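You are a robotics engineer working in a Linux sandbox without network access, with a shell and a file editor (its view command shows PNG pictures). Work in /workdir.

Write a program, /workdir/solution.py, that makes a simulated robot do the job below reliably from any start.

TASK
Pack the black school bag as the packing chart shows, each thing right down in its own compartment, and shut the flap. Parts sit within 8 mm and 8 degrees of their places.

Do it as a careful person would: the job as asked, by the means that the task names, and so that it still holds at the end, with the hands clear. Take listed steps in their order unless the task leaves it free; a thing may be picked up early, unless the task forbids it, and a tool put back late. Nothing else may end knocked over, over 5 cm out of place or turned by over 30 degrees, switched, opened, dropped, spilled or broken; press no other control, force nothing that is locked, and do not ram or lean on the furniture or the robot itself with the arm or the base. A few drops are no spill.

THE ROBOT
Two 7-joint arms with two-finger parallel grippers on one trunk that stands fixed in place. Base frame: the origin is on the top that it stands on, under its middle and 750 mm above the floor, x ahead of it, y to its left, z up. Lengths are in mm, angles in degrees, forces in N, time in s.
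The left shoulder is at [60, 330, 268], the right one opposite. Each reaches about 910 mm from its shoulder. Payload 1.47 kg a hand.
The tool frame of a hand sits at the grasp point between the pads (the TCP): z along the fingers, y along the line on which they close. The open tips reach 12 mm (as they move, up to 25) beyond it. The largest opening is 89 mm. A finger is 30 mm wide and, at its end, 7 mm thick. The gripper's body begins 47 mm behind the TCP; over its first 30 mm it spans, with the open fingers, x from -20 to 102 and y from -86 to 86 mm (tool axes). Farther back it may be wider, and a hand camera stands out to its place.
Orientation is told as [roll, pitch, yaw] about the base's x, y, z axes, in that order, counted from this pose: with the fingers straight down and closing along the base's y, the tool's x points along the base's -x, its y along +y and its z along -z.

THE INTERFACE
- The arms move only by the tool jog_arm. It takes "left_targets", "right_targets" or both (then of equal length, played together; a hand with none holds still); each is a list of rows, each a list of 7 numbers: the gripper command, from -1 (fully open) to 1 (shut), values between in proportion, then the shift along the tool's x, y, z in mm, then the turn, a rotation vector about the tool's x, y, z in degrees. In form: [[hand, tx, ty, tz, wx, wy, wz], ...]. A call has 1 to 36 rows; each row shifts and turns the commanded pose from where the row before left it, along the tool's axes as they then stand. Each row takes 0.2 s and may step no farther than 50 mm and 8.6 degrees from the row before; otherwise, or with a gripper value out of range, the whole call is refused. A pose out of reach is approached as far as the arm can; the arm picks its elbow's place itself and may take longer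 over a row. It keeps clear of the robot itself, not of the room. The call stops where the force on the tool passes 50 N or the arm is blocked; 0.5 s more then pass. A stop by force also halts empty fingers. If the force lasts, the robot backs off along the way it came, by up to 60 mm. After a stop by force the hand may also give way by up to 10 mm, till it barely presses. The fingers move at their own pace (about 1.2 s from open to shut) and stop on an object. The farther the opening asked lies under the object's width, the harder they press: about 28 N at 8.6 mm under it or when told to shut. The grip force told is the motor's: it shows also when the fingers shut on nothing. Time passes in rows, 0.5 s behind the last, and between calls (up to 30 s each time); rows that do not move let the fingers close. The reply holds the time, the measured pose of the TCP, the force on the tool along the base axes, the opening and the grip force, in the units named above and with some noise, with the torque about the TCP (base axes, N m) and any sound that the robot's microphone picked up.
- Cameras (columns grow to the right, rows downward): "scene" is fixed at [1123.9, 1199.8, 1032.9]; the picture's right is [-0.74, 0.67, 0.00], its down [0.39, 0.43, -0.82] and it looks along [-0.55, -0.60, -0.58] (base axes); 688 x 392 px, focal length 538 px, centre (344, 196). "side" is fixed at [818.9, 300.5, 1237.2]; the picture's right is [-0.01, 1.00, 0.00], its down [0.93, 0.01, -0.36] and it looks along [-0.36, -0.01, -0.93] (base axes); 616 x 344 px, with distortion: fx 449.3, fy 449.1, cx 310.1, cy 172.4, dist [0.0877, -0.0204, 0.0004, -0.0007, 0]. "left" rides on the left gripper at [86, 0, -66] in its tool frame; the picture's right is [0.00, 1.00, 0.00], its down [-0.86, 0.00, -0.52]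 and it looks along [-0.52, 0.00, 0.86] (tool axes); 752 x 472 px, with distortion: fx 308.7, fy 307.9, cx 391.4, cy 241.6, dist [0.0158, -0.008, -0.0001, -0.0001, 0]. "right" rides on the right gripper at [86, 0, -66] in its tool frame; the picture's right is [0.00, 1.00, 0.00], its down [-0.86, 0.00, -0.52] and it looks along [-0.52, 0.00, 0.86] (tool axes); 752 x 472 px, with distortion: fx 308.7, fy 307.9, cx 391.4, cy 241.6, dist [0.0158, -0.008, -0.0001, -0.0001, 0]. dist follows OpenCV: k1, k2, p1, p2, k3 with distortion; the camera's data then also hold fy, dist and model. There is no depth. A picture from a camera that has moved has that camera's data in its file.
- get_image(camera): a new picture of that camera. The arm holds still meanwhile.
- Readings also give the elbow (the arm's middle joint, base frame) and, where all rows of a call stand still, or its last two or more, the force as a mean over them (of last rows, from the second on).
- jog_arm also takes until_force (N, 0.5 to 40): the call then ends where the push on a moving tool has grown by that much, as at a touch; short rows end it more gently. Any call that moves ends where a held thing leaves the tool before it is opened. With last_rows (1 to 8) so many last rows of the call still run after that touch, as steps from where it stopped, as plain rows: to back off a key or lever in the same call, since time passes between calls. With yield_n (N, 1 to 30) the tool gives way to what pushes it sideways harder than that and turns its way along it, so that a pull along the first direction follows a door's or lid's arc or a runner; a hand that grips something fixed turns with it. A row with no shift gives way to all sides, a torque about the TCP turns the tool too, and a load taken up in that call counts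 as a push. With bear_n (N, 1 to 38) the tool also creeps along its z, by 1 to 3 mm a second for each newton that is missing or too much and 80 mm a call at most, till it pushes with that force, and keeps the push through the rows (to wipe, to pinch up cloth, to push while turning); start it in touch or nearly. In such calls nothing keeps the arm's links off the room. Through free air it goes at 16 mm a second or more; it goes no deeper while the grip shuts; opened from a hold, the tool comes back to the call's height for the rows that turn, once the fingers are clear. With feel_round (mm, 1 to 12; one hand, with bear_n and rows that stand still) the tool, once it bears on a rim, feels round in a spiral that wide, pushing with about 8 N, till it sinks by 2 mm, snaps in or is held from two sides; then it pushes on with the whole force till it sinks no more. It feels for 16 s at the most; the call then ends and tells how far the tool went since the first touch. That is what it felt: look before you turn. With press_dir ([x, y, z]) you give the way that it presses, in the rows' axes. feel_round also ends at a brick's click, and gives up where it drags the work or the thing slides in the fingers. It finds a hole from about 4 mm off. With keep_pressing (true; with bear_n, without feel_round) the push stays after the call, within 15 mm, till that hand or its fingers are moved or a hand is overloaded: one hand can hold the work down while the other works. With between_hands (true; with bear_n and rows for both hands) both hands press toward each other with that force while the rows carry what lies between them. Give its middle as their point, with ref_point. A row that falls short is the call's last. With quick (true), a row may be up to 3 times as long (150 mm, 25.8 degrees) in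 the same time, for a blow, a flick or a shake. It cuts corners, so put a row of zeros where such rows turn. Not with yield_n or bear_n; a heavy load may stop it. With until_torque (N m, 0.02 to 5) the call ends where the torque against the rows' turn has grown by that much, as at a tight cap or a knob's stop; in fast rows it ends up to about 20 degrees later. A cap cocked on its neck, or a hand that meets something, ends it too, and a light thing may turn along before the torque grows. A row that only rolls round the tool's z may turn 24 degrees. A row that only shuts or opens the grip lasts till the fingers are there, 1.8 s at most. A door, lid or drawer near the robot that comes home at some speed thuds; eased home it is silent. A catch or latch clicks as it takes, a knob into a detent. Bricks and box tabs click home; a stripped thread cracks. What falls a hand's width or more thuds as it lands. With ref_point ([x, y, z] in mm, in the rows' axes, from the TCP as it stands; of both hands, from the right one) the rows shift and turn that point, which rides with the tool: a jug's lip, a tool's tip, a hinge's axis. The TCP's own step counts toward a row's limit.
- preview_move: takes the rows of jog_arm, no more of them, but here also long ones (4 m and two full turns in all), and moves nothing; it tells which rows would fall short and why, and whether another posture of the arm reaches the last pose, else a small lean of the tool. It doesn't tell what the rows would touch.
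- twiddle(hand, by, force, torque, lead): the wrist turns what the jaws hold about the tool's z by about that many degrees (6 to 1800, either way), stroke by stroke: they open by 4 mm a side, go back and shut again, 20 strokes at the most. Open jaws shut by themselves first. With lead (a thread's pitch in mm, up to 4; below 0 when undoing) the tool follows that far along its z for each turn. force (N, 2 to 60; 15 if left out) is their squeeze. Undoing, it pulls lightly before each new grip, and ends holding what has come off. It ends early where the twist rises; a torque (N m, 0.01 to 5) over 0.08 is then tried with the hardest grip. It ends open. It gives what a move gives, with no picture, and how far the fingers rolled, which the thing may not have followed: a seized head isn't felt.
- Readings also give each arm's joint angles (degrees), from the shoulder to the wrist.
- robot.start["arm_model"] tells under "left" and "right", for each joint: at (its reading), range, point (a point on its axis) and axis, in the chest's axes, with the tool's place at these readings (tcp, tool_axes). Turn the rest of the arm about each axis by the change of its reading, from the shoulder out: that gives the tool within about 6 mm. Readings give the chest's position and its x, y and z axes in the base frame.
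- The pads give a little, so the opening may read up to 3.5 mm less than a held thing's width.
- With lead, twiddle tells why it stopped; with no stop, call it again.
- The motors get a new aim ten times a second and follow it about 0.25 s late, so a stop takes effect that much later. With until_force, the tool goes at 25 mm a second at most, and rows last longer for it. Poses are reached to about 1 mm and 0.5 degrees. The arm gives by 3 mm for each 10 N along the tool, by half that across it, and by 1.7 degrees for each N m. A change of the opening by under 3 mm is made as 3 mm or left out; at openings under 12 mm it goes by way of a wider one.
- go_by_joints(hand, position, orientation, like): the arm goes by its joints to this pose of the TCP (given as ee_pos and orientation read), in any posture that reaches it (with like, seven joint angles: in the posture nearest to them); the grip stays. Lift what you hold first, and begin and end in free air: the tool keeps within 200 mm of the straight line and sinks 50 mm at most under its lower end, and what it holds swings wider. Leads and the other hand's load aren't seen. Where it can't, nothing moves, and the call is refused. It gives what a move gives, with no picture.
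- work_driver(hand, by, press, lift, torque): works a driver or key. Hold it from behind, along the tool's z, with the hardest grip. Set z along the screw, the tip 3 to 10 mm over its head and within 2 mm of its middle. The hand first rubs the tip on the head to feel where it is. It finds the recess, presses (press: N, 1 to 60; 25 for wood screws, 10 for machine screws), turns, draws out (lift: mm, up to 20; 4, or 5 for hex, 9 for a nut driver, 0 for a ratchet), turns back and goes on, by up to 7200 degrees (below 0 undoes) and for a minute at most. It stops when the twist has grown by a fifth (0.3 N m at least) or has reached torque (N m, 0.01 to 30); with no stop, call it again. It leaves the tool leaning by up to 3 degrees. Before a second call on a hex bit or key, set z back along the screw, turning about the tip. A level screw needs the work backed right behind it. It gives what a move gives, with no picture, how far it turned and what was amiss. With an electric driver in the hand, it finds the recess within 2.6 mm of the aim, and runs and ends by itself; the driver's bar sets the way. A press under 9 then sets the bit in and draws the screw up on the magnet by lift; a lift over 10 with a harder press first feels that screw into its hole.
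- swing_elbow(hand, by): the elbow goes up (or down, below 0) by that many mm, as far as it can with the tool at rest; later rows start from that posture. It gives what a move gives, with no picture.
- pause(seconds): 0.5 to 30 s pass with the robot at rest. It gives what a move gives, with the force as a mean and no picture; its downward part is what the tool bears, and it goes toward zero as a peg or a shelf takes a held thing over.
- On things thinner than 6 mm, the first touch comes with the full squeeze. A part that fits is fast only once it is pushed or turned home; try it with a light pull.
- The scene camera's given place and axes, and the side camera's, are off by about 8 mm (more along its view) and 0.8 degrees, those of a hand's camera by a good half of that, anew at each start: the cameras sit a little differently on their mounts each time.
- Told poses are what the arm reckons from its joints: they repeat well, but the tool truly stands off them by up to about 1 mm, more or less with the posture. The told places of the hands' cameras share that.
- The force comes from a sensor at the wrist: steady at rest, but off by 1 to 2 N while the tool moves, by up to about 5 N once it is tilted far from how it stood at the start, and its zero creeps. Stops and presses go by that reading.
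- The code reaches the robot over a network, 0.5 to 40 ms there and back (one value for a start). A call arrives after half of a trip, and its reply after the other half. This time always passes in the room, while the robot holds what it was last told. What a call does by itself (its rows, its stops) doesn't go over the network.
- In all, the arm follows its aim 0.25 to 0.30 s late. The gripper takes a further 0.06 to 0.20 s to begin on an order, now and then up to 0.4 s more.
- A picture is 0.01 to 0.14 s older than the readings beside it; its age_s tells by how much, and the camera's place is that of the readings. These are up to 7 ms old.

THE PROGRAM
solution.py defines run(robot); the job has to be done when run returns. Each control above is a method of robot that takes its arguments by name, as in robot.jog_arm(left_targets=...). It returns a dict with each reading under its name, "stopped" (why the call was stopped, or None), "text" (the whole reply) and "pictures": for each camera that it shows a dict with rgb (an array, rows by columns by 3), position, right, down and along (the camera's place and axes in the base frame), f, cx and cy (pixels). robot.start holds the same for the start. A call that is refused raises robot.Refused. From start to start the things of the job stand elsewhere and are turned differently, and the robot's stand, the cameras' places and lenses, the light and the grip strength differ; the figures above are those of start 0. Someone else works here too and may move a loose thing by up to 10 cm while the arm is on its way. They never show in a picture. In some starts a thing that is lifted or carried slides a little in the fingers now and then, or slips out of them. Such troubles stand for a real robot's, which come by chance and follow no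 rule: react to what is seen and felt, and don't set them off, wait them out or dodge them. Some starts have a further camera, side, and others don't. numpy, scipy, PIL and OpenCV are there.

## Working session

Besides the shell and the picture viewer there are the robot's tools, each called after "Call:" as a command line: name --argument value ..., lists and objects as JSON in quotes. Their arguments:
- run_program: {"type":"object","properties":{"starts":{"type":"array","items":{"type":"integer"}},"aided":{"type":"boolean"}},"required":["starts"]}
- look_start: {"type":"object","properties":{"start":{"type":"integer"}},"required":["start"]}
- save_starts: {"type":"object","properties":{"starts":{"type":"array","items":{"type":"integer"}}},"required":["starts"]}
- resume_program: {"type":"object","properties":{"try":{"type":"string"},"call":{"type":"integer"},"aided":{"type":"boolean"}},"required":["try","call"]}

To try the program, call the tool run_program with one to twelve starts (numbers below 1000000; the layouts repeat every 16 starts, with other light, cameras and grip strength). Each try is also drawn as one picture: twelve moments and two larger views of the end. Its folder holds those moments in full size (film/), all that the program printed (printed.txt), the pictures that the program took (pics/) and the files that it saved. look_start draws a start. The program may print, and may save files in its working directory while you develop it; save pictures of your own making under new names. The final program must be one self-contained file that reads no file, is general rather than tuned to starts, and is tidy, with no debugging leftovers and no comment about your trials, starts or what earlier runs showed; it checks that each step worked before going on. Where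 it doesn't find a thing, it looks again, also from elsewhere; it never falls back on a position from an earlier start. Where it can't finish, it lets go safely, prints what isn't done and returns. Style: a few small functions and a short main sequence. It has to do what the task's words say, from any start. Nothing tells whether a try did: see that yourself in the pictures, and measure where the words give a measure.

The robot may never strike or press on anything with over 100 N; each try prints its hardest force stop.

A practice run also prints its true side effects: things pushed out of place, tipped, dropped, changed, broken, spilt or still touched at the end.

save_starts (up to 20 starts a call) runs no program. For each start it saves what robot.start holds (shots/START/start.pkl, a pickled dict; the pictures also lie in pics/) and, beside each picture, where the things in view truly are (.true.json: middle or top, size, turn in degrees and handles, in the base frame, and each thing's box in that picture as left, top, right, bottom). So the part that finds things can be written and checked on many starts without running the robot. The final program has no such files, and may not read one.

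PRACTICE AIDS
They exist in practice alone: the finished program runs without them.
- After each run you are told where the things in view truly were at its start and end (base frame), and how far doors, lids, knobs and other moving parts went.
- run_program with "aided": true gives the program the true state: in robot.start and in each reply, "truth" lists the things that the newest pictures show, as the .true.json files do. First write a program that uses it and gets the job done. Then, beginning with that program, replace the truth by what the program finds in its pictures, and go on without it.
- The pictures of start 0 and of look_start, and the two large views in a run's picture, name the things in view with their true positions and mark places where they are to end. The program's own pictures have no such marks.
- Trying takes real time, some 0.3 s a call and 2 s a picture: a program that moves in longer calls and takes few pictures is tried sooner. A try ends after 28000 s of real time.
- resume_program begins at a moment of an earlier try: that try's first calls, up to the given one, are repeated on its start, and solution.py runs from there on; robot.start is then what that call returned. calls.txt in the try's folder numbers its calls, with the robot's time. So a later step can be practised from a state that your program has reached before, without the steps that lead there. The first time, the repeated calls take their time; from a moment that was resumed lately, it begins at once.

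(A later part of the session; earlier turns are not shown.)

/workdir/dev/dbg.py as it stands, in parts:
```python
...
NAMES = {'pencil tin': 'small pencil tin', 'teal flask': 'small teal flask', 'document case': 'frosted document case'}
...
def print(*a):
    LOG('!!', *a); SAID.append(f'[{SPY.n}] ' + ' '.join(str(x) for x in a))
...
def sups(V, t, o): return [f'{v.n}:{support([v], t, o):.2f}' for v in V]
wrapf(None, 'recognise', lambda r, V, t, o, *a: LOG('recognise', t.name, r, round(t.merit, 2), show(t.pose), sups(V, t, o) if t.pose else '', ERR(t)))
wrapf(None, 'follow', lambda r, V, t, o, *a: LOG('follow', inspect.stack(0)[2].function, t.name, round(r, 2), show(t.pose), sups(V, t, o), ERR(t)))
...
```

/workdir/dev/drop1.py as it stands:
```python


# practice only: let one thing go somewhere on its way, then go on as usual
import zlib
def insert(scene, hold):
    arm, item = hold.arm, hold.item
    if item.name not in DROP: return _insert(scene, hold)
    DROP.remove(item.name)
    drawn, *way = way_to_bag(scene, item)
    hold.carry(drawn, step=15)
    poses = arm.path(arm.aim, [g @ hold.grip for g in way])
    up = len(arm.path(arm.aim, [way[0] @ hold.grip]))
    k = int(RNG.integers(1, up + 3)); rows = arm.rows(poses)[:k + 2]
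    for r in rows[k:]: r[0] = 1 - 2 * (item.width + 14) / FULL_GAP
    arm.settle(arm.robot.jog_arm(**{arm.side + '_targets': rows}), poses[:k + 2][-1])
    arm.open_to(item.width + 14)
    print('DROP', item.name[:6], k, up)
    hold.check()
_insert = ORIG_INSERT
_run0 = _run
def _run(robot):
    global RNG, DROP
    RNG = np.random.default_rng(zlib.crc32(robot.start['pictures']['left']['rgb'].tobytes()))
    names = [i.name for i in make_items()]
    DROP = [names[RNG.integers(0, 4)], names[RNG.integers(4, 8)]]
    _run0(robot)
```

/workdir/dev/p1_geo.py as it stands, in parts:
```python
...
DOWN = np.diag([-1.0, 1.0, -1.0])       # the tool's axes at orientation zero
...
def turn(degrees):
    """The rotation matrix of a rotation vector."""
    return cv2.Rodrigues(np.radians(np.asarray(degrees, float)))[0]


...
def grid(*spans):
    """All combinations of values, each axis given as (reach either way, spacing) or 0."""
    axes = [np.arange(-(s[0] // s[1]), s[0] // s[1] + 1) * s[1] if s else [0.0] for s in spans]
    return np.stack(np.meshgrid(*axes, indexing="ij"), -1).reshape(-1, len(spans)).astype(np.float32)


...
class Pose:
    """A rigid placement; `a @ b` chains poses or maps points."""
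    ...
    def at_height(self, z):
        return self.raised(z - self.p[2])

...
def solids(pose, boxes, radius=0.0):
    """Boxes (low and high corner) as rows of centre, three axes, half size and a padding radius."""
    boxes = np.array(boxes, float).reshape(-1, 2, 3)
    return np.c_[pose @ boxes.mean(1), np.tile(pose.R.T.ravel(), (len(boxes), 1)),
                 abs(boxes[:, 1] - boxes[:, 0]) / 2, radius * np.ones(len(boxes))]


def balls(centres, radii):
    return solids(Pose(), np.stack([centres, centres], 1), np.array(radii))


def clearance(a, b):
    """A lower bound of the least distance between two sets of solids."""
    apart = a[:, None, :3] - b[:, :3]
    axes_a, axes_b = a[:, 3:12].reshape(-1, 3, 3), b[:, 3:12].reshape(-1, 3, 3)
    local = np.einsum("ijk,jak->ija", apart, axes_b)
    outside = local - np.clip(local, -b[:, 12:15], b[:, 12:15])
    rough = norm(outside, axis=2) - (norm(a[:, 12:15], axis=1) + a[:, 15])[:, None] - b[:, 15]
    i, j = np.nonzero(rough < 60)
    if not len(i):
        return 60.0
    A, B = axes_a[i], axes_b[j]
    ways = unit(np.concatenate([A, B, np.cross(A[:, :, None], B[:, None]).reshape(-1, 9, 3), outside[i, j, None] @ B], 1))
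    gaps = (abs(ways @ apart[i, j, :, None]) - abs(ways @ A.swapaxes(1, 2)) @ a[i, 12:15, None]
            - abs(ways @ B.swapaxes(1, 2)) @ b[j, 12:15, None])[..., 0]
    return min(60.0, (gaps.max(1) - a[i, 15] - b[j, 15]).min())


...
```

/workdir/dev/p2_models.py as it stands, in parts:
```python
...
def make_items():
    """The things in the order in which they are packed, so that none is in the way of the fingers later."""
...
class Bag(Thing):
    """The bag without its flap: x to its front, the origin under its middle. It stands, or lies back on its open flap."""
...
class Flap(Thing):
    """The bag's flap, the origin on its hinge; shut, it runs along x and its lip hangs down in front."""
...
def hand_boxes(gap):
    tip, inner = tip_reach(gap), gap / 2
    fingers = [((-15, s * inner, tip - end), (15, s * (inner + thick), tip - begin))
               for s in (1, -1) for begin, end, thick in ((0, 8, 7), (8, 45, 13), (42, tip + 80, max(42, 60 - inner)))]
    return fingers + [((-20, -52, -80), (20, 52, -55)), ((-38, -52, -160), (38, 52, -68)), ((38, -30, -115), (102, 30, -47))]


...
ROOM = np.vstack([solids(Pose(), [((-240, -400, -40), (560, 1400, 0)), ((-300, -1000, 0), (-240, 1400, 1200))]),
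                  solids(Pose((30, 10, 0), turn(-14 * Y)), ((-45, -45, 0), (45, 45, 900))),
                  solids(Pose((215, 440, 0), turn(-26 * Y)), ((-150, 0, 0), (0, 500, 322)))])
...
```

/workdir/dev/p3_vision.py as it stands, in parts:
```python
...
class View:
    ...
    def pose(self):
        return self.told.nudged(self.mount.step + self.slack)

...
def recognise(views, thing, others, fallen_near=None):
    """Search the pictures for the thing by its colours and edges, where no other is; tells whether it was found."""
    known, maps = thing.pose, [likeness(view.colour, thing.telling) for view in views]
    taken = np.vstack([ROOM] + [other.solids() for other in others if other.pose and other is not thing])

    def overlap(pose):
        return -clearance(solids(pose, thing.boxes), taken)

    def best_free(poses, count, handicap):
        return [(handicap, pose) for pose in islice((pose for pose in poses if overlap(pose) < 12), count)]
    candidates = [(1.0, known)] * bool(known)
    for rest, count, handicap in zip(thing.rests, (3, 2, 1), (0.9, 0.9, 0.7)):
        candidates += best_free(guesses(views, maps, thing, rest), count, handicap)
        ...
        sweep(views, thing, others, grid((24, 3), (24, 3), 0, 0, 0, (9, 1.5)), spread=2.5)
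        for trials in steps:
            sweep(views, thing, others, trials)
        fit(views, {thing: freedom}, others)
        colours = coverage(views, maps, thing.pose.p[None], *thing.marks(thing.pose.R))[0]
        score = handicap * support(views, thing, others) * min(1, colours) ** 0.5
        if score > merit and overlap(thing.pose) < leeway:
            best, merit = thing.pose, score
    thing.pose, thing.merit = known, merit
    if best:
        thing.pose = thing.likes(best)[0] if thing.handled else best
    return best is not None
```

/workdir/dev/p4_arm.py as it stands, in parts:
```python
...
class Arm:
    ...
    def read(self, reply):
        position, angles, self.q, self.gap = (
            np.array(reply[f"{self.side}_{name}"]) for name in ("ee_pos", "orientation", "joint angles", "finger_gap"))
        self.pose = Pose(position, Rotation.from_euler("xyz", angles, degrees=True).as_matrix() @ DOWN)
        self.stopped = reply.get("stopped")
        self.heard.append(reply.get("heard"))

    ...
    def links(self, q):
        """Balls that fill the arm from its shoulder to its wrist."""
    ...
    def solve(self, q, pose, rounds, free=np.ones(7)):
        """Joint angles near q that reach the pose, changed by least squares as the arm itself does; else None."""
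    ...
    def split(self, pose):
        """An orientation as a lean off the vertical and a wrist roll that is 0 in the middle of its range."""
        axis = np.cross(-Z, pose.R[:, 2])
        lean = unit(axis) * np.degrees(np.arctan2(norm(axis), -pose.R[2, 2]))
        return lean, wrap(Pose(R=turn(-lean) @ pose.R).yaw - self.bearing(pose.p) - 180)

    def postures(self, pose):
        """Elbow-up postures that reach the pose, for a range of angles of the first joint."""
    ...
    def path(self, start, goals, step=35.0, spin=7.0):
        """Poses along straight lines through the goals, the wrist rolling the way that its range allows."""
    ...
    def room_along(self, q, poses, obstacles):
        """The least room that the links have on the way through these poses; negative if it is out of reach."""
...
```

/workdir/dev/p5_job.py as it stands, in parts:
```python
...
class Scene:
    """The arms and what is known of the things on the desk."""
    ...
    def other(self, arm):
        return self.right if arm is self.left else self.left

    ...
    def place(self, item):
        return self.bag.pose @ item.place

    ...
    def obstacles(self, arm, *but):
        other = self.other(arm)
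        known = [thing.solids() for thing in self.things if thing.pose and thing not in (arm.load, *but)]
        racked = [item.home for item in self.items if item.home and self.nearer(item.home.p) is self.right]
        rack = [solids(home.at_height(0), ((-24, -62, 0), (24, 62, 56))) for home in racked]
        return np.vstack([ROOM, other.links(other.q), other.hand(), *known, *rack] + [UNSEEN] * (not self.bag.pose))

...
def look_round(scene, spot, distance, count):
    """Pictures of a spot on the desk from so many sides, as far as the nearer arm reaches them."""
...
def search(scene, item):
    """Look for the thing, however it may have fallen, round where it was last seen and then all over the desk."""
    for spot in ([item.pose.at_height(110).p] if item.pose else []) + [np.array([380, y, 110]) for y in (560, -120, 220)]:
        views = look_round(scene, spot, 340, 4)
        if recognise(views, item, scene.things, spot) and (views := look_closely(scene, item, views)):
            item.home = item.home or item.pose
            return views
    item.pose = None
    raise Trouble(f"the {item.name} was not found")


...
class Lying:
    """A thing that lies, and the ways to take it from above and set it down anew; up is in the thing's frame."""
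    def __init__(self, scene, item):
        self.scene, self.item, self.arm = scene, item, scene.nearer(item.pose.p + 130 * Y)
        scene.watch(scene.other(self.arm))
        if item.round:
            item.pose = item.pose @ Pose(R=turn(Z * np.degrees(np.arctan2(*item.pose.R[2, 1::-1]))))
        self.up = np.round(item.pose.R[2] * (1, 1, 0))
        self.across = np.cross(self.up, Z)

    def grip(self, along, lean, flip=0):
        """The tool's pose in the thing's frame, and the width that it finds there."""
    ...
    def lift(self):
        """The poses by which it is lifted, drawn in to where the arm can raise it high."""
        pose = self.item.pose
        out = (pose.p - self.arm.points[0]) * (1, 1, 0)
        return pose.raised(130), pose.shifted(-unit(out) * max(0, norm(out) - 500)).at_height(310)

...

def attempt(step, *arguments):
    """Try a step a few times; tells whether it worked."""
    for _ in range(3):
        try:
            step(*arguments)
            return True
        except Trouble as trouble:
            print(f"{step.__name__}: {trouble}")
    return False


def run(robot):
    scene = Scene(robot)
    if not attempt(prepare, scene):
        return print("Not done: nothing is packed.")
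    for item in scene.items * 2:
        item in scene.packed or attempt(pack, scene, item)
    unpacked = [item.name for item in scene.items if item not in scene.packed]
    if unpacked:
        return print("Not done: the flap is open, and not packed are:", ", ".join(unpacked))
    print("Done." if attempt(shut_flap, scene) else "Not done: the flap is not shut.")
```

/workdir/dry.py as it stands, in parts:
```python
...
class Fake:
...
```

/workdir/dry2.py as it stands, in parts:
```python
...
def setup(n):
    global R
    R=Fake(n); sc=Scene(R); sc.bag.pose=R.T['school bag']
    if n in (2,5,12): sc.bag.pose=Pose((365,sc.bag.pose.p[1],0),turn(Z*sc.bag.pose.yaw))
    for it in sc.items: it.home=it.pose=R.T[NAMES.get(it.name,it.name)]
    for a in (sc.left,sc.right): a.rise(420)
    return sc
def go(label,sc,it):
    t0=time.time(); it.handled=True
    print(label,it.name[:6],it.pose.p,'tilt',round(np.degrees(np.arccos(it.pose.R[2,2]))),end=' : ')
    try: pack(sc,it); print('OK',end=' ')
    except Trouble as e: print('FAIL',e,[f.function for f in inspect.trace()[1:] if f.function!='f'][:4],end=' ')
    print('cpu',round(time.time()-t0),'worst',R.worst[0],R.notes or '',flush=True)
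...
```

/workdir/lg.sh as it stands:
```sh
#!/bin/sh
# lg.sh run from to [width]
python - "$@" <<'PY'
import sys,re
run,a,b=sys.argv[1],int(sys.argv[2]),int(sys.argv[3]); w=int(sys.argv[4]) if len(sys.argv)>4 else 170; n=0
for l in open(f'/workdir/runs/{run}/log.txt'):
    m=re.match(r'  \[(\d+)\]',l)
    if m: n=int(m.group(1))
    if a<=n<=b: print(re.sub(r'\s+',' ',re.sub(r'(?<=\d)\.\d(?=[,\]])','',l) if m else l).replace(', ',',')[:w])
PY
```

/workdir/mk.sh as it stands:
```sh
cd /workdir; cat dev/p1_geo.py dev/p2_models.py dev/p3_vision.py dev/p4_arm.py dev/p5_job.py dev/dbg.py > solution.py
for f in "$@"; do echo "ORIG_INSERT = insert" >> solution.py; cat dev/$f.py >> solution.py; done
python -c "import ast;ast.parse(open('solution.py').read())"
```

```bash
cd /workdir && python - <<'EOF'
def rep(a,b):
    global s
    assert s.count(a)==1,a
    s=s.replace(a,b)
s=open('dev/p1_geo.py').read()
rep("outside[i, j, None] @ B], 1))","outside[i, j, None] @ B], 1) + 1e-8)")
open('dev/p1_geo.py','w').write(s)
s=open('dev/p3_vision.py').read()
rep('''    taken = np.vstack([ROOM] + [other.solids() for other in others if other.pose and other is not thing])
''','''    taken = np.vstack([ROOM] + [other.solids() for other in others if other.pose and other is not thing] * isinstance(thing, Item))
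''')
open('dev/p3_vision.py','w').write(s)
s=open('dev/p5_job.py').read()
rep('''    for spot in ([item.pose.at_height(110).p] if item.pose else []) + [np.array([380, y, 110]) for y in (560, -120, 220)]:
        views = look_round(scene, spot, 340, 4)
''','''    last = (item.pose or scene.bag.pose).at_height(110).p
    for spot in sorted([last, *grid(0, (450, 300), 0) + (350, 180, 110), np.array([350, 780, 110])], key=lambda spot: norm(spot - last)):
        views = look_round(scene, spot, 340, 4)
''')
s=s.replace("[last, *grid(0, (450, 300), 0) + (350, 180, 110), np.array([350, 780, 110])]","[last] + [np.array([350, y, 110]) for y in (-150, 200, 530, 790)]")
open('dev/p5_job.py','w').write(s)
EOF
sh dall.sh | cut -c1-75
python - <<'EOF'
import glob,re
# things whose first truth change came while nothing of theirs was held
for f in sorted(glob.glob('/workdir/runs/02[024]_*/log.txt')+glob.glob('/workdir/runs/019_*/log.txt')):
    prev='';n=0;L=open(f).read().split('\n')
    for i,l in enumerate(L):
        if l.startswith('     T'):
            nxt=next((x for x in L[i+1:] if x.startswith('  [')),'')
            m=re.search(r'gap ([\d.]+)/(\d+)',nxt)
            if m and int(m.group(2))<5 and 'flap' not in l and 'left the tool' not in nxt and float(m.group(1))>80 and '024_start72' not in f: print(f[14:26],nxt[:22].strip(),l.strip()[:70])
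EOF
```

```text
 0 te 41 re 0 fl 0 pe 0 gr 5 be 17 wh 17 do 37 Done. calls 194 cpu 13 worst
 1 te 36 re 0 fl 0 pe 0 gr 5 be 17 wh 17 do 40 Done. calls 195 cpu 20 worst
 2 te 32 re 2 fl 0 pe 0 gr 5 be 17 wh 17 do 37 Done. calls 218 cpu 13 worst
 3 te 32 re 0 fl 0 pe 0 gr 5 be 17 wh 17 do 37 Done. calls 194 cpu 13 worst
 4 te 36 re 0 fl 0 pe 0 gr 5 be 21 wh 21 do 40 Done. calls 193 cpu 31 worst
 5 te 41 re 2 fl 0 pe 0 gr 5 be 17 wh 17 do 37 Done. calls 217 cpu 35 worst
 6 te 36 re 0 fl 0 pe 0 gr 5 be 17 wh 17 do 37 Done. calls 194 cpu 14 worst
 7 te 41 re 0 fl 0 pe 0 gr 5 be 17 wh 17 do 37 Done. calls 194 cpu 12 worst
 8 te 41 re 0 fl 0 pe 0 gr 5 be 17 wh 17 do 40 Done. calls 194 cpu 14 worst
 9 te 41 re 0 fl 0 pe 0 gr 5 be 21 wh 21 do 40 Done. calls 193 cpu 29 worst
 10 te 32 re 0 fl 0 pe 0 gr 5 be 17 wh 17 do 37 Done. calls 194 cpu 11 wors
 11 te 36 re 0 fl 0 pe 0 gr 5 be 17 wh 17 do 40 Done. calls 193 cpu 17 wors
 12 te 32 re 2 fl 0 pe 0 gr 5 be 17 wh 17 do 37 Done. calls 219 cpu 10 wors
 13 te 32 re 0 fl 0 pe 0 gr 5 be 17 wh 17 do 37 Done. calls 194 cpu 20 wors
 14 te 41 re 0 fl 0 pe 0 gr 5 be 17 wh 17 do 37 Done. calls 194 cpu 13 wors
 15 te 32 re 0 fl 0 pe 0 gr 5 be 17 wh 17 do 37 Done. calls 196 cpu 14 wors
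024_start67/ [208] 362.1 jog_ R [ T green exercise book -> [425.0, -108.0, 80.0] 99.0 0
```

```bash
cd /workdir && grep -h '^!!' runs/01[1-9]_*/log.txt runs/02[0-3]_*/log.txt 2>/dev/null | grep -v DROP | sed 's/the [a-z ]* \(is\|does\|was\|lies\)/the X \1/' | sort | uniq -c | sort -rn | head; python - <<'EOF'
import glob,re
for f in sorted(glob.glob('/workdir/runs/0[012]*_*/log.txt')):
    L=open(f).read().split('\n'); seen=set()
    for i,l in enumerate(L):
        m=re.match(r'     T (.*?) ->',l)
        if m and m.group(1) not in seen:
            seen.add(m.group(1))
            nxt=next((x for x in L[i+1:] if x.startswith('  [')),'')
            g=re.search(r'gap ([\d.]+)/(\d+)',nxt)
            if g and int(g.group(2))<5 and 'flap' not in l and 'left the tool' not in nxt: print(f[14:26],nxt[:22].strip(),g.group(0),l.strip()[:70])
EOF
```

```text
     22 !! Done.
     11 !! shut_flap: the X is not shut
      7 !! pack: the left arm finds no free way
      7 !! pack: the X is not in the fingers
      6 !! pack: the right arm finds no free way
      6 !! pack: the X was seen
      5 !! pack: the X was not found
      3 !! survey: the left arm finds no free way
      3 !! Not done: the X is not shut.
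      2 !! the X is not in the fingers
024_start64/ [270] 447.9 jog_ R [ gap 20.4/0 T frosted document case -> [278.0, -102.0, 89.0] 91.0 0
024_start65/ [210] 344.0 jog_ R [ gap 21.1/0 T white magazine -> [320.0, -104.0, 86.0] 78.0 2
024_start71/ [269] 435.9 jog_ R [ gap 20.3/0 T frosted document case -> [274.0, -140.0, 89.0] 103.0 2
```

```bash
cd /workdir && grep -l 'was seen' runs/*/log.txt; for f in $(grep -l 'was seen' runs/*/log.txt); do grep -B4 'was seen' $f | head -5 | cut -c1-170; done
```

```text
runs/014_start0/log.txt
runs/015_start5/log.txt
runs/020_start40/log.txt
runs/020_start46/log.txt
runs/021_start49/log.txt
  [301] 481.6 jog_ R [485.6, -191.4, 78.9] [-0.2, 40.1, 0.8] F[-0.1, -0.3, -0.4] gap 73.7 q[-11, 44, 33, 89, -9, 92, -156] 
follow take flowered pencil case 0.53 [ 416.7 -191.8   19.4] [-0.8 90.   1. ] ['302:0.53'] err [   0.7 -700.8   -0.6] yaw -179.0 tilt 90
  [303] 482.7 jog_ R [485.9, -191.4, 77.8] [0.0, 40.0, 0.8] F[-0.2, -0.8, 1.3] gap 73.7 q[-12, 44, 33, 89, -9, 92, -156] ['stopped in row 2 (right hand): the force on the
  [304] 484.9 jog_ R [484.8, -191.2, 330.2] [-0.1, 39.9, 0.8] F[-0.2, -0.1, -0.7] gap 73.7 q[-9, 36, 37, 59, -3, 128, -152] 
!! pack: the flowered pencil case is not where it was seen
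     T flowered pencil case -> [415.0, 505.0, 20.0] 175.0 90 
follow take flowered pencil case 0.08 [439.6 495.6  16.1] [-69.   69.4  69. ] ['98:0.08'] err [24.6 -9.4 -3.9] yaw 175.0 tilt 90
     T flowered pencil case -> [390.0, 515.0, 20.0] 170.0 90 
  [99] 177.7 jog_ L [441.0, 555.5, 329.9] [-0.1, 22.0, 88.9] F[0.0, 0.4, 0.2] gap 73.5 q[-5, 5, -37, 95, 19, 96, -134] 
!! pack: the flowered pencil case is not where it was seen
     T flowered pencil case -> [361.0, 538.0, 20.0] 178.0 90 
  [99] 173.8 jog_ L [438.8, 567.7, 46.0] [0.2, 21.8, 87.3] F[-0.1, -0.1, 1.3] gap 74.2 q[-17, 24, -23, 118, 30, 59, -153] ['stopped in row 10 (left hand): the force on th
  [100] 174.7 jog_ L [437.3, 568.1, 105.8] [-0.1, 22.2, 87.2] F[-0.2, -0.1, -0.1] gap 74.2 q[-17, 17, -24, 117, 25, 66, -148] 
  [101] 176.7 jog_ L [437.1, 569.0, 329.8] [-0.1, 22.2, 87.2] F[-0.1, -0.1, 0.0] gap 74.2 q[-18, 6, -25, 93, 18, 97, -136] 
!! pack: the flowered pencil case is not where it was seen
follow take flowered pencil case 0.07 [427.6 512.7  18.6] [-65.9  71.4  66. ] ['98:0.07'] err [ 47.6 -28.3  -1.4] yaw 173.0 tilt 90
     T flowered pencil case -> [370.0, 547.0, 20.0] 174.0 90 
  [99] 176.4 jog_ L [431.6, 573.3, 141.0] [-0.3, 21.9, 85.4] F[0.0, -0.9, 0.5] gap 73.6 q[-16, 14, -26, 115, 22, 70, -148] 
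  [100] 178.2 jog_ L [431.5, 573.1, 330.1] [-0.2, 21.9, 85.4] F[0.5, -0.6, 0.2] gap 73.6 q[-18, 6, -26, 93, 17, 98, -138] 
!! pack: the flowered pencil case is not where it was seen
follow take flowered pencil case 0.09 [441.7 504.6  18.1] [-71.7  68.   71.5] ['98:0.09'] err [20.7 -2.4 -1.9] yaw -175.0 tilt 90
     T flowered pencil case -> [381.0, 514.0, 20.0] -167.0 90 
  [99] 224.1 jog_ L [438.5, 563.7, 140.2] [-0.1, 18.3, 93.0] F[-0.1, 0.2, -0.1] gap 74.0 q[10, 15, -52, 119, 28, 66, -144] 
  [100] 225.8 jog_ L [437.8, 563.8, 330.5] [-0.1, 18.2, 93.0] F[-0.5, 0.7, 0.2] gap 74.0 q[11, 2, -52, 98, 16, 92, -129] 
!! the flowered pencil case is not where it was seen
```

```bash
cd /workdir && python - <<'EOF'
s=open('dev/drop1.py').read()
s=s.replace("k = int(RNG.integers(1, up + 3));","k = int(RNG.integers(up, len(poses) - 1)) if RNG.random() < .5 else len(poses) - int(RNG.integers(2, 6));")
s=s.replace("print('DROP', item.name[:6], k, up)","print('DROP', item.name[:6], k, len(poses))")
s=s[:s.index("    DROP = [names")]+'''    DROP = [names[RNG.choice([0, 2, 2])], names[3]][:int(RNG.integers(1, 3))]
    scene = Scene(robot); attempt(prepare, scene)
    for item in scene.items[:4]:
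        if not attempt(pack, scene, item): break
'''
open('dev/drop2.py','w').write(s)
EOF
sh mk.sh drop2
```

```text
(no output)
```

Call:
run_program --starts '[73,74,75,77,78,79]' --aided true

```text
start 73: the program ran to its end; ended at 389 s after 183 calls; force stops 0; side effects: none; picture: runs/025_start73/film.png
truly, at the start (base frame, mm): school bag middle [332.0, 223.0, 87.0], turned 84.0 degrees; frosted document case middle [284.0, -132.0, 89.0], turned 99.0 degrees; white magazine middle [332.0, -125.0, 86.0], turned 99.0 degrees; beige reading book middle [379.0, -118.0, 83.0], turned 99.0 degrees; green exercise book middle [427.0, -111.0, 80.0], turned 99.0 degrees; red dictionary middle [350.0, 507.0, 54.0], turned 88.0 degrees; small pencil tin middle [474.0, -103.0, 88.0], turned 99.0 degrees; small teal flask middle [287.0, 582.0, 82.0], turned 88.0 degrees; flowered pencil case middle [430.0, 513.0, 20.0], turned 178.0 degrees; school things tray middle [365.0, 521.0, 6.0], turned 88.0 degrees; school bag flap middle [194.0, 237.0, 240.0], turned to 150.0 degrees (shut 0.0, open 150.0); book rack middle [379.0, -118.0, 28.0], turned 99.0 degrees
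truly, at the end (base frame, mm): school bag middle [332.0, 223.0, 87.0], turned 84.0 degrees; frosted document case middle [284.0, -132.0, 89.0], turned 99.0 degrees; white magazine middle [332.0, -125.0, 86.0], turned 99.0 degrees; beige reading book middle [379.0, -118.0, 83.0], turned 99.0 degrees; green exercise book middle [427.0, -111.0, 80.0], turned 99.0 degrees; red dictionary middle [380.0, 141.0, 90.0], turned 84.0 degrees; small pencil tin middle [474.0, -103.0, 88.0], turned 99.0 degrees; small teal flask middle [318.0, 345.0, 84.0], turned 95.0 degrees; flowered pencil case middle [441.0, 753.0, 16.0], turned -164.0 degrees; school things tray middle [365.0, 521.0, 6.0], turned 88.0 degrees; blue plug middle [386.0, 953.0, 6.0], turned -90.0 degrees; yellow plug middle [428.0, 983.0, 6.0], turned -90.0 degrees; school bag flap middle [194.0, 237.0, 240.0], turned to 150.0 degrees (shut 0.0, open 150.0); packing chart middle [55.0, 630.0, 133.0], turned 104.0 degrees; book rack middle [379.0, -118.0, 28.0], turned 99.0 degrees
truly, parts that move: school bag flap turns from 0 (shut) to 150 (open) degrees: 150 at the start, 150 to 150 on the way, 150 at the end
[125] DROP flower 6 27 | [128] pack: the flowered pencil case is not in the fingers | [151] pack: the flowered pencil case lies where it cannot be gripped | [183] pack: the flowered pencil case lies where it cannot be gripped cpu 155

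start 74: the program crashed; ended at 242 s after 131 calls; force stops 0; side effects: none; picture: runs/025_start74/film.png
truly, at the start (base frame, mm): school bag middle [345.0, 197.0, 87.0], turned 83.0 degrees; frosted document case middle [273.0, -118.0, 89.0], turned 88.0 degrees; white magazine middle [321.0, -119.0, 86.0], turned 88.0 degrees; beige reading book middle [369.0, -121.0, 83.0], turned 88.0 degrees; green exercise book middle [417.0, -123.0, 80.0], turned 88.0 degrees; red dictionary middle [358.0, 494.0, 54.0], turned 87.0 degrees; small pencil tin middle [465.0, -124.0, 88.0], turned 88.0 degrees; small teal flask middle [297.0, 570.0, 82.0], turned 87.0 degrees; flowered pencil case middle [438.0, 499.0, 20.0], turned 177.0 degrees; school bag flap middle [208.0, 215.0, 240.0], turned to 150.0 degrees (shut 0.0, open 150.0); book rack middle [369.0, -121.0, 28.0], turned 88.0 degrees; school things tray middle [374.0, 508.0, 6.0], turned 87.0 degrees
truly, at the end (base frame, mm): school bag middle [345.0, 197.0, 87.0], turned 83.0 degrees; frosted document case middle [273.0, -118.0, 89.0], turned 88.0 degrees; white magazine middle [321.0, -119.0, 86.0], turned 88.0 degrees; beige reading book middle [369.0, -121.0, 83.0], turned 88.0 degrees; green exercise book middle [417.0, -123.0, 80.0], turned 88.0 degrees; red dictionary middle [391.0, 111.0, 90.0], turned 83.0 degrees; small pencil tin middle [465.0, -124.0, 88.0], turned 88.0 degrees; small teal flask middle [335.0, 320.0, 84.0], turned 128.0 degrees; flowered pencil case middle [440.0, 541.0, 83.0], turned -135.0 degrees; school bag flap middle [208.0, 215.0, 240.0], turned to 150.0 degrees (shut 0.0, open 150.0); school things tray middle [374.0, 508.0, 6.0], turned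 87.0 degrees; book rack middle [369.0, -121.0, 28.0], turned 88.0 degrees
truly, parts that move: school bag flap turns from 0 (shut) to 150 (open) degrees: 150 at the start, 150 to 150 on the way, 150 at the end
 cpu 55
Traceback (most recent call last):
  File "solution.py", line 1416, in run
    try: _run(SPY)
         ~~~~^^^^^
  File "solution.py", line 1449, in _run
    if not attempt(pack, scene, item): break
           ~~~~~~~^^^^^^^^^^^^^^^^^^^
  File "solution.py", line 1331, in attempt
    step(*arguments)
    ~~~~^^^^^^^^^^^^
  File "solution.py", line 1273, in pack
    insert(scene, hold)
    ~~~~~~^^^^^^^^^^^^^
  File "solution.py", line 1436, in insert
    arm.settle(arm.robot.jog_arm(**{arm.side + '_targets': rows}), poses[:k + 2][-1])
               ~~~~~~~~~~~~~~~~~^^^^^^^^^^^^^^^^^^^^^^^^^^^^^^^^^
  File "solution.py", line 1363, in f
    try: rep = getattr(s.r, name)(**kw)
               ~~~~~~~~~~~~~~~~~~^^^^^^
Refused: the rows must be a list of 1 to 36 entries

start 75: the program ran to its end; ended at 312 s after 138 calls; force stops 0; side effects: none; picture: runs/025_start75/film.png
truly, at the start (base frame, mm): school bag middle [323.0, 205.0, 87.0], turned 85.0 degrees; frosted document case middle [283.0, -134.0, 89.0], turned 95.0 degrees; white magazine middle [330.0, -129.0, 86.0], turned 95.0 degrees; beige reading book middle [378.0, -124.0, 83.0], turned 95.0 degrees; green exercise book middle [426.0, -120.0, 80.0], turned 95.0 degrees; red dictionary middle [354.0, 491.0, 54.0], turned 85.0 degrees; small pencil tin middle [474.0, -115.0, 88.0], turned 95.0 degrees; small teal flask middle [295.0, 569.0, 82.0], turned 85.0 degrees; flowered pencil case middle [434.0, 493.0, 20.0], turned 175.0 degrees; school bag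 flap middle [185.0, 216.0, 240.0], turned to 150.0 degrees (shut 0.0, open 150.0); book rack middle [378.0, -124.0, 28.0], turned 95.0 degrees
truly, at the end (base frame, mm): school bag middle [323.0, 205.0, 87.0], turned 85.0 degrees; frosted document case middle [283.0, -134.0, 89.0], turned 95.0 degrees; white magazine middle [330.0, -129.0, 86.0], turned 95.0 degrees; beige reading book middle [378.0, -124.0, 83.0], turned 95.0 degrees; green exercise book middle [426.0, -120.0, 80.0], turned 95.0 degrees; red dictionary middle [354.0, 491.0, 54.0], turned 85.0 degrees; small pencil tin middle [474.0, -115.0, 88.0], turned 95.0 degrees; small teal flask middle [208.0, 482.0, 33.0], turned 40.0 degrees; flowered pencil case middle [434.0, 493.0, 20.0], turned 175.0 degrees; school bag flap middle [185.0, 216.0, 240.0], turned to 150.0 degrees (shut 0.0, open 150.0); book rack middle [378.0, -124.0, 28.0], turned 95.0 degrees; school things tray middle [370.0, 505.0, 6.0], turned 85.0 degrees; blue plug middle [386.0, 953.0, 6.0], turned -90.0 degrees; packing chart middle [14.0, 635.0, 133.0], turned 98.0 degrees; yellow plug middle [428.0, 983.0, 6.0], turned -90.0 degrees
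truly, parts that move: school bag flap turns from 0 (shut) to 150 (open) degrees: 150 at the start, 150 to 150 on the way, 150 at the end
[45] DROP teal f 18 23 | [48] pack: the teal flask is not in the fingers | [94] pack: the teal flask was not found | [138] pack: the teal flask was not found cpu 140

start 77: the program ran to its end; ended at 361 s after 196 calls; force stops 0; side effects: none; picture: runs/025_start77/film.png
truly, at the start (base frame, mm): school bag middle [357.0, 215.0, 87.0], turned 90.0 degrees; frosted document case middle [289.0, -154.0, 89.0], turned 106.0 degrees; white magazine middle [335.0, -141.0, 86.0], turned 106.0 degrees; beige reading book middle [381.0, -128.0, 83.0], turned 106.0 degrees; green exercise book middle [427.0, -114.0, 80.0], turned 106.0 degrees; red dictionary middle [351.0, 492.0, 54.0], turned 86.0 degrees; small pencil tin middle [473.0, -101.0, 88.0], turned 106.0 degrees; small teal flask middle [290.0, 569.0, 82.0], turned 86.0 degrees; flowered pencil case middle [431.0, 496.0, 20.0], turned 176.0 degrees; school bag flap middle [219.0, 216.0, 240.0], turned to 150.0 degrees (shut 0.0, open 150.0); book rack middle [381.0, -128.0, 28.0], turned 106.0 degrees
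truly, at the end (base frame, mm): school bag middle [357.0, 215.0, 87.0], turned 90.0 degrees; frosted document case middle [289.0, -154.0, 89.0], turned 106.0 degrees; white magazine middle [335.0, -141.0, 86.0], turned 106.0 degrees; beige reading book middle [381.0, -128.0, 83.0], turned 106.0 degrees; green exercise book middle [427.0, -114.0, 80.0], turned 106.0 degrees; red dictionary middle [412.0, 137.0, 90.0], turned 89.0 degrees; small pencil tin middle [414.0, 258.0, 86.0], turned 89.0 degrees; small teal flask middle [332.0, 337.0, 84.0], turned 171.0 degrees; flowered pencil case middle [388.0, 334.0, 85.0], turned 89.0 degrees; school bag flap middle [219.0, 216.0, 240.0], turned to 150.0 degrees (shut 0.0, open 150.0); school things tray middle [367.0, 506.0, 6.0], turned 86.0 degrees
truly, parts that move: school bag flap turns from 0 (shut) to 150 (open) degrees: 150 at the start, 150 to 150 on the way, 150 at the end
[127] pack: the flowered pencil case is not in the fingers cpu 85

start 78: the program crashed; ended at 249 s after 131 calls; force stops 0; side effects: none; picture: runs/025_start78/film.png
truly, at the start (base frame, mm): school bag middle [359.0, 199.0, 87.0], turned 103.0 degrees; frosted document case middle [278.0, -139.0, 89.0], turned 90.0 degrees; white magazine middle [326.0, -139.0, 86.0], turned 90.0 degrees; beige reading book middle [374.0, -139.0, 83.0], turned 90.0 degrees; green exercise book middle [422.0, -140.0, 80.0], turned 90.0 degrees; red dictionary middle [347.0, 509.0, 54.0], turned 86.0 degrees; small pencil tin middle [470.0, -140.0, 88.0], turned 90.0 degrees; small teal flask middle [287.0, 586.0, 82.0], turned 86.0 degrees; flowered pencil case middle [427.0, 512.0, 20.0], turned 176.0 degrees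; school bag flap middle [225.0, 167.0, 240.0], turned to 150.0 degrees (shut 0.0, open 150.0); book rack middle [374.0, -139.0, 28.0], turned 90.0 degrees; school things tray middle [363.0, 523.0, 6.0], turned 86.0 degrees
truly, at the end (base frame, mm): school bag middle [359.0, 200.0, 87.0], turned 103.0 degrees; frosted document case middle [278.0, -139.0, 89.0], turned 90.0 degrees; white magazine middle [326.0, -139.0, 86.0], turned 90.0 degrees; beige reading book middle [374.0, -139.0, 83.0], turned 90.0 degrees; green exercise book middle [422.0, -140.0, 80.0], turned 90.0 degrees; red dictionary middle [432.0, 137.0, 90.0], turned 103.0 degrees; small pencil tin middle [470.0, -140.0, 88.0], turned 90.0 degrees; small teal flask middle [306.0, 312.0, 84.0], turned -173.0 degrees; flowered pencil case middle [432.0, 556.0, 83.0], turned -135.0 degrees; school bag flap middle [225.0, 167.0, 240.0], turned to 150.0 degrees (shut 0.0, open 150.0); school things tray middle [363.0, 523.0, 6.0], turned 86.0 degrees; book rack middle [374.0, -139.0, 28.0], turned 90.0 degrees
truly, parts that move: school bag flap turns from 0 (shut) to 150 (open) degrees: 150 at the start, 150 to 150 on the way, 150 at the end
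 cpu 60
Traceback (most recent call last):
  File "solution.py", line 1416, in run
    try: _run(SPY)
         ~~~~^^^^^
  File "solution.py", line 1449, in _run
    if not attempt(pack, scene, item): break
           ~~~~~~~^^^^^^^^^^^^^^^^^^^
  File "solution.py", line 1331, in attempt
    step(*arguments)
    ~~~~^^^^^^^^^^^^
  File "solution.py", line 1273, in pack
    insert(scene, hold)
    ~~~~~~^^^^^^^^^^^^^
  File "solution.py", line 1436, in insert
    arm.settle(arm.robot.jog_arm(**{arm.side + '_targets': rows}), poses[:k + 2][-1])
               ~~~~~~~~~~~~~~~~~^^^^^^^^^^^^^^^^^^^^^^^^^^^^^^^^^
  File "solution.py", line 1363, in f
    try: rep = getattr(s.r, name)(**kw)
               ~~~~~~~~~~~~~~~~~~^^^^^^
Refused: the rows must be a list of 1 to 36 entries

start 79: the program ran to its end; ended at 687 s after 347 calls; force stops 0; side effects: sb tin on the floor; picture: runs/025_start79/film.png
truly, at the start (base frame, mm): school bag middle [353.0, 216.0, 87.0], turned 82.0 degrees; frosted document case middle [278.0, -139.0, 89.0], turned 87.0 degrees; white magazine middle [326.0, -141.0, 86.0], turned 87.0 degrees; beige reading book middle [374.0, -144.0, 83.0], turned 87.0 degrees; green exercise book middle [422.0, -146.0, 80.0], turned 87.0 degrees; red dictionary middle [360.0, 500.0, 54.0], turned 90.0 degrees; small pencil tin middle [470.0, -149.0, 88.0], turned 87.0 degrees; small teal flask middle [295.0, 573.0, 82.0], turned 90.0 degrees; flowered pencil case middle [440.0, 509.0, 20.0], turned -180.0 degrees; school bag flap middle [216.0, 234.0, 240.0], turned to 150.0 degrees (shut 0.0, open 150.0); book rack middle [374.0, -144.0, 28.0], turned 87.0 degrees
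truly, at the end (base frame, mm): school bag middle [353.0, 216.0, 87.0], turned 82.0 degrees; frosted document case middle [278.0, -139.0, 89.0], turned 87.0 degrees; white magazine middle [326.0, -141.0, 86.0], turned 87.0 degrees; beige reading book middle [374.0, -144.0, 83.0], turned 87.0 degrees; green exercise book middle [422.0, -146.0, 80.0], turned 87.0 degrees; red dictionary middle [399.0, 132.0, 90.0], turned 82.0 degrees; small pencil tin middle [1048.0, 228.0, -738.0], turned -134.0 degrees; small teal flask middle [344.0, 339.0, 84.0], turned 145.0 degrees; flowered pencil case middle [400.0, 331.0, 85.0], turned -98.0 degrees; school bag flap middle [216.0, 234.0, 240.0], turned to 150.0 degrees (shut 0.0, open 150.0); packing chart middle [63.0, 617.0, 133.0], turned 83.0 degrees; school things tray middle [375.0, 515.0, 6.0], turned 90.0 degrees; blue plug middle [386.0, 953.0, 6.0], turned -90.0 degrees; book rack middle [374.0, -144.0, 28.0], turned 87.0 degrees; yellow plug middle [428.0, 983.0, 6.0], turned -90.0 degrees
truly, parts that move: school bag flap turns from 0 (shut) to 150 (open) degrees: 150 at the start, 150 to 150 on the way, 150 at the end
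[125] DROP flower 19 41 | [128] pack: the flowered pencil case is not in the fingers | [148] pack: the flowered pencil case is not where it was seen | [247] DROP pencil 16 18 | [250] pack: the pencil tin is not in the fingers | [302] pack: the pencil tin was not found | [347] pack: the pencil tin was not found cpu 210
```

```bash
cd /workdir && python - <<'EOF'
import re
for run in ('022_start39','024_start64'):
    L=[l for l in open(f'/workdir/runs/{run}/log.txt') if l.startswith('  [')]
    out=[];prev=0
    for l in L:
        t=float(l.split()[1]); g=re.search(r'gap ([\d.]+)/(\d+)',l)
        if g and int(g.group(2))>10: out.append('%.1f'%(t-prev))
        elif out: print(run,' '.join(out[1:])); out=[]
        prev=t
EOF
./lg.sh 025_start73 128 152 170 | grep -v '^ \['; ./lg.sh 025_start77 122 130 150 | cut -c1-130;  ./lg.sh 025_start79 128 152 170 | grep -v '^ \['
```

```text
022_start39 1.6 4.5 2.0 2.8 2.1 3.4 2.7
022_start39 1.4 3.7 1.5 2.8 1.8 3.4 3.0
022_start39 3.0 2.8 1.6 2.7 2.2
022_start39 1.3 7.8 1.8 1.5 2.8 2.0 3.4 3.8
022_start39 
022_start39 1.6 3.8 1.7 2.7 1.8 2.7 2.5 1.7 2.7 1.8 3.3 4.7
022_start39 1.3 3.4 1.5 2.7 1.8 3.4 3.9
022_start39 1.6 3.4 1.7 2.7 1.6 3.3 3.8
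022_start39 1.3 3.4 1.6 2.8 2.0 3.4 3.4
022_start39 1.6 3.5 1.9 2.7 2.5 3.4 3.0
024_start64 1.3 4.0 1.7 2.8 2.2 3.4 2.7
024_start64 1.4 4.5 2.4 2.8 1.8 3.4 3.3
024_start64 3.0 2.9 1.6 2.8 2.7
024_start64 1.3 7.8 1.8 1.5 2.8 2.0 3.3 3.8
024_start64 1.6
024_start64 1.6 4.4 2.4 2.8 1.8 3.4 4.4
024_start64 1.4 3.5 1.4 2.8 1.9 3.4 4.0
024_start64 1.5 3.4 1.3 2.8 1.7 3.4 3.4
024_start64 1.3
024_start64 1.6 4.2 1.3 2.8 2.0 3.5 3.4
024_start64 1.6 3.4 1.6 2.8 2.0 3.3 2.8
!! pack: the flowered pencil case is not in the fingers 
recognise flowered pencil case False 0.3 [421.7 544.8 79.9] [ 0.4 0.4 119.4] ['131:0.01','133:0.02','135:0.03','137:0.03'] err [ -19.3 -208.2 63.9] yaw -164.0 tilt 90 
recognise flowered pencil case True 0.51 [440.9 754.2 10.6] [-79.6 60.7 82.3] ['140:0.40','142:0.42','144:0.31','146:0.54'] err [-0.1 1.2 -5.4] yaw -164.0 tilt 90 
recognise flowered pencil case True 0.6 [440.9 751.9 12.2] [-79.1 60.9 81.8] ['140:0.63','142:0.38','144:0.53','146:0.52','149:0.59','151:0.56'] err [-0.1 -1.1 -3.8] yaw 
!! pack: the flowered pencil case lies where it cannot be gripped 
 [122] 226.2 jog_ L [433,540,164] [0,-0,44] F[-0,-0,0] gap 52.1/0 q[53,-19,-78,131,-23,55,-147] 
 [123] 227.6 jog_ L [433,540,164] [0,-0,44] F[-0,0,0] gap 31.9/28 q[52,-19,-78,131,-23,55,-147] 
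 T flowered pencil case -> [432.0,535.0,83.0] -135.0 0 
 [124] 228.9 jog_ L [433,539,216] [0,-0,44] F[-0,-0,0] gap 0.0/15 q[46,-23,-69,126,-24,64,-146] ['stopped in row 5 (left hand): th
 [125] 230.4 jog_ L [433,539,216] [0,-0,44] F[-0,0,-0] gap 39.9/0 q[46,-23,-69,126,-24,64,-146] 
 [126] 231.6 jog_ L [433,539,276] [0,-0,44] F[-0,0,0] gap 39.9/0 q[44,-25,-62,119,-23,75,-146] 
 [127] 233.1 jog_ L [432,539,400] [0,-0,44] F[-0,0,0] gap 39.9/0 q[45,-21,-59,97,-18,93,-149] 
!! pack: the flowered pencil case is not in the fingers 
 [128] 234.6 jog_ L [432,539,400] [0,-0,44] F[-0,0,0] gap 88.9/0 q[45,-21,-59,97,-18,93,-149] 
 [129] 237.7 go_b L [472,541,362] [0,-2,-180] F[-0,-0,0] gap 88.9/0 q[-15,-1,-11,96,-1,87,-26] 
!! pack: the flowered pencil case is not in the fingers 
recognise flowered pencil case True 0.6 [503.3 680.1 35.5] [-56.4 74.4 -9.1] ['131:0.64','133:0.65','135:0.57','137:0.51'] err [ 2.3 3.1 13.5] yaw -59.0 tilt 93 
recognise flowered pencil case True 0.6 [504. 679.4 36.1] [-56.1 74.5 -9.3] ['131:0.44','133:0.63','135:0.62','137:0.46','140:0.60','142:0.35'] err [ 3. 2.4 14.1] yaw -59
follow take flowered pencil case 0.36 [503.4 679.4 35.9] [-56.2 74.4 -9.2] ['145:0.36'] err [ 2.4 2.4 13.9] yaw -59.0 tilt 93 
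!! pack: the flowered pencil case is not where it was seen 
```

```bash
cd /workdir && cat > /tmp/patch.py <<'EOF'
_P=Scene.passable
def passable(s,arm,routes,gap,*but):
    routes=list(routes); ob=s.obstacles(arm,*but); r=_P(s,arm,routes,gap,*but)
    if len(routes)==1:
        g=routes[0][0]; ps=arm.path(g[0],g,50,12)
        cl=[(round(clearance(solids(p,hand_boxes(min(gap,89))),ob))) for p in ps]
        print(' h%d/%d'%(min(cl),max([round(arm.room_along(q,ps,ob)) for q in arm.postures(ps[0])]+[-999])),end='')
    else: print(' DOWN',r,len(routes),end='')
    return r
Scene.passable=passable
sc=setup(9)
for t in sc.items[:2]: t.pose=sc.place(t); sc.packed.append(t)
it=sc.items[2]; it.pose=Pose((440.9,751.9,12.2),turn((-79.1,60.9,81.8))); print(it.pose.R.round(2).tolist()); go('x',sc,it); sys.exit()
EOF
sed 's|^if .bag. in ARGS or|exec(open("/tmp/patch.py").read())\n&|' dry2.py > /tmp/dry2p.py; OMP_NUM_THREADS=1 timeout 500 python /tmp/dry2p.py | cut -c1-500
```

```text
[[-0.02, -0.96, -0.27], [0.02, -0.27, 0.96], [-1.0, 0.01, 0.02]]
x flower [441. 752.  12.] tilt 89 :  h17/-100 h18/-100 h19/-100 h20/-100 h21/-100 h15/-100 h21/-100 h21/-100 h16/-100 h16/-100 h16/-100 h16/-100 h20/-100 h20/-100 h16/-100 h16/-100 h15/-100 h15/-100 h22/-100 h22/-100 h17/-100 h17/-100 h16/-100 h16/-100FAIL the flowered pencil case lies where it cannot be gripped ['pack'] cpu 3 worst 7 [('short', 'right', array([ -19.,   42.,   51.,   38.,  -33.,  109., -169.]), ['rise', 'setup', '<module>'])]
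```

```bash
cd /workdir && cat > /tmp/patch.py <<'EOF'
sc=setup(9)
for t in sc.items[:2]: t.pose=sc.place(t); sc.packed.append(t)
it=sc.items[2]; it.pose=Pose((440.9,751.9,12.2),turn((-79.1,60.9,81.8)))
ly=Lying(sc,it); arm=ly.arm; grip,w=ly.grip(0,0); g=[p@grip for p in (ly.lift()[0],it.pose,*ly.lift())]; ps=arm.path(g[0],g,50,12); ob=sc.obstacles(arm,it)
for q in arm.postures(ps[0]):
    out=[]; q0=q
    for p in ps:
        q=arm.solve(q,p,6)
        if q is None: out.append('X'); break
        L=arm.links(q); c=np.array([[clearance(l[None],o[None]) for o in ob] for l in L]); i,j=np.unravel_index(c.argmin(),c.shape)
        out.append('%d(%d,%d)'%(c.min(),i,j))
    print(q0,' '.join(out[:5]))
sys.exit()
EOF
sed 's|^if .bag. in ARGS or|exec(open("/tmp/patch.py").read())\n&|' dry2.py > /tmp/dry2p.py; OMP_NUM_THREADS=1 timeout 500 python /tmp/dry2p.py | cut -c1-200
```

```text
[ -47.   22.   -0.   99.   -2.   58. -121.] -24(1,54) -24(1,54) -24(1,54) -24(1,54) -24(1,54)
[ -22.   25.  -29.   99.   12.   59. -130.] -10(4,55) -14(4,55) -19(4,55) -23(4,55) -19(4,55)
[ -72.   25.   29.   99.  -15.   60. -112.] -37(1,54) -37(1,54) -37(1,54) -36(1,54) -37(1,54)
[   3.   40.  -64.   97.   37.   67. -145.] -11(5,55) -16(5,55) -22(5,55) -26(5,55) -21(5,55)
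[  -9.   29.  -46.   99.   22.   61. -136.] -4(4,55) -10(4,55) -17(4,55) -24(4,55) -17(4,55)
[ -35.   23.  -14.   99.    4.   59. -125.] -17(3,55) -18(3,55) -20(3,55) -21(3,55) -20(3,55)
[-97.  39.  64.  97. -39.  68. -97.] -37(1,54) -37(1,54) -38(1,54) -38(1,54) -38(1,54)
```

```bash
cd /workdir && python - <<'EOF'
def rep(a,b):
    global s
    assert s.count(a)==1,a
    s=s.replace(a,b)
s=open('dev/p5_job.py').read()
rep('''        self.up = np.round(item.pose.R[2] * (1, 1, 0))
''','''        self.up = max((X, -X, Y, -Y), key=lambda side: side @ item.pose.R[2])
''')
rep('''def attempt(step, *arguments):
    """Try a step a few times; tells whether it worked."""
    for _ in range(3):
        try:
            step(*arguments)
            return True
        except Trouble as trouble:
''','''def attempt(step, scene, *arguments):
    """Try a step a few times; tells whether it worked."""
    for _ in range(3):
        try:
            step(scene, *arguments)
            return True
        except (Trouble, scene.robot.Refused) as trouble:
''')
rep('''        item in scene.packed or attempt(pack, scene, item)
''','''        if item not in scene.packed:
            attempt(pack, scene, item)
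''')
open('dev/p5_job.py','w').write(s)
s=open('dev/p3_vision.py').read()
rep("    thing.pose, thing.merit = known, merit\n","    thing.pose = known\n")
open('dev/p3_vision.py','w').write(s)
s=open('dev/dbg.py').read()
rep("round(t.merit, 2), ","")
open('dev/dbg.py','w').write(s)
EOF
cat > dry3.py <<'EOF'
import sys; ARGS=sys.argv[1:]; sys.argv=['x']
exec(open('/workdir/dry.py').read().split("if __name__")[0])
VERB='v' in ARGS
lower=_L
RACK=['frosted document case','white magazine','beige reading book','green exercise book','small pencil tin']; TRAY=['red dictionary','small teal flask','flowered pencil case']
for seed in range(int(ARGS[0]),int(ARGS[1])):
    rng=np.random.default_rng(seed)
    while True:
        a,b,c,d=rng.integers(16,size=4); R=Fake(int(d)); T={}
        for n,names in ((a,['school bag']),(b,RACK),(c,TRAY)):
            src=Fake(int(n)).T; mid=np.mean([src[k].p for k in names],0)*(1,1,0)
            j=Pose(mid+np.r_[rng.uniform(-8,8,2),0],turn(Z*rng.uniform(-4,4)))@Pose(-mid)
            for k in names: T[k]=j@src[k]
        bag=Bag(); bag.pose=T['school bag']; items=make_items()
        for it in items: it.pose=T[NAMES.get(it.name,it.name)]
        if min(clearance(it.solids(),bag.solids()) for it in items)>25 and clearance(Flap(bag).solids(),balls([(60,330,268)],[30]))>10: break
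    R.T=T; t0=time.time(); print(seed,(int(a),int(b),int(c)),bag.pose.p[:2],round(bag.pose.yaw),end=' '); run(R); print('   calls',R.n,'cpu',round(time.time()-t0),'worst',R.worst[0],flush=True)
EOF
export OMP_NUM_THREADS=1; timeout 560 python dry3.py 0 24 > /tmp/a.txt 2>&1 & timeout 560 python dry3.py 24 48 > /tmp/b.txt 2>&1; wait; cat /tmp/a.txt /tmp/b.txt | tr '\n' ' ' | sed 's/worst \([-0-9]*\)/w\1\n/g; s/  */ /g' > /tmp/c.txt; grep -c Done /tmp/c.txt; grep -v '[0-9] Done' /tmp/c.txt | cut -c1-260
```

```text
47
 37 (2, 11, 10) [534. 207.] -6 prepare: the right arm finds no free way prepare: the right arm finds no free way prepare: the right arm finds no free way Not done: nothing is packed. calls 38 cpu 6 w22
 
```

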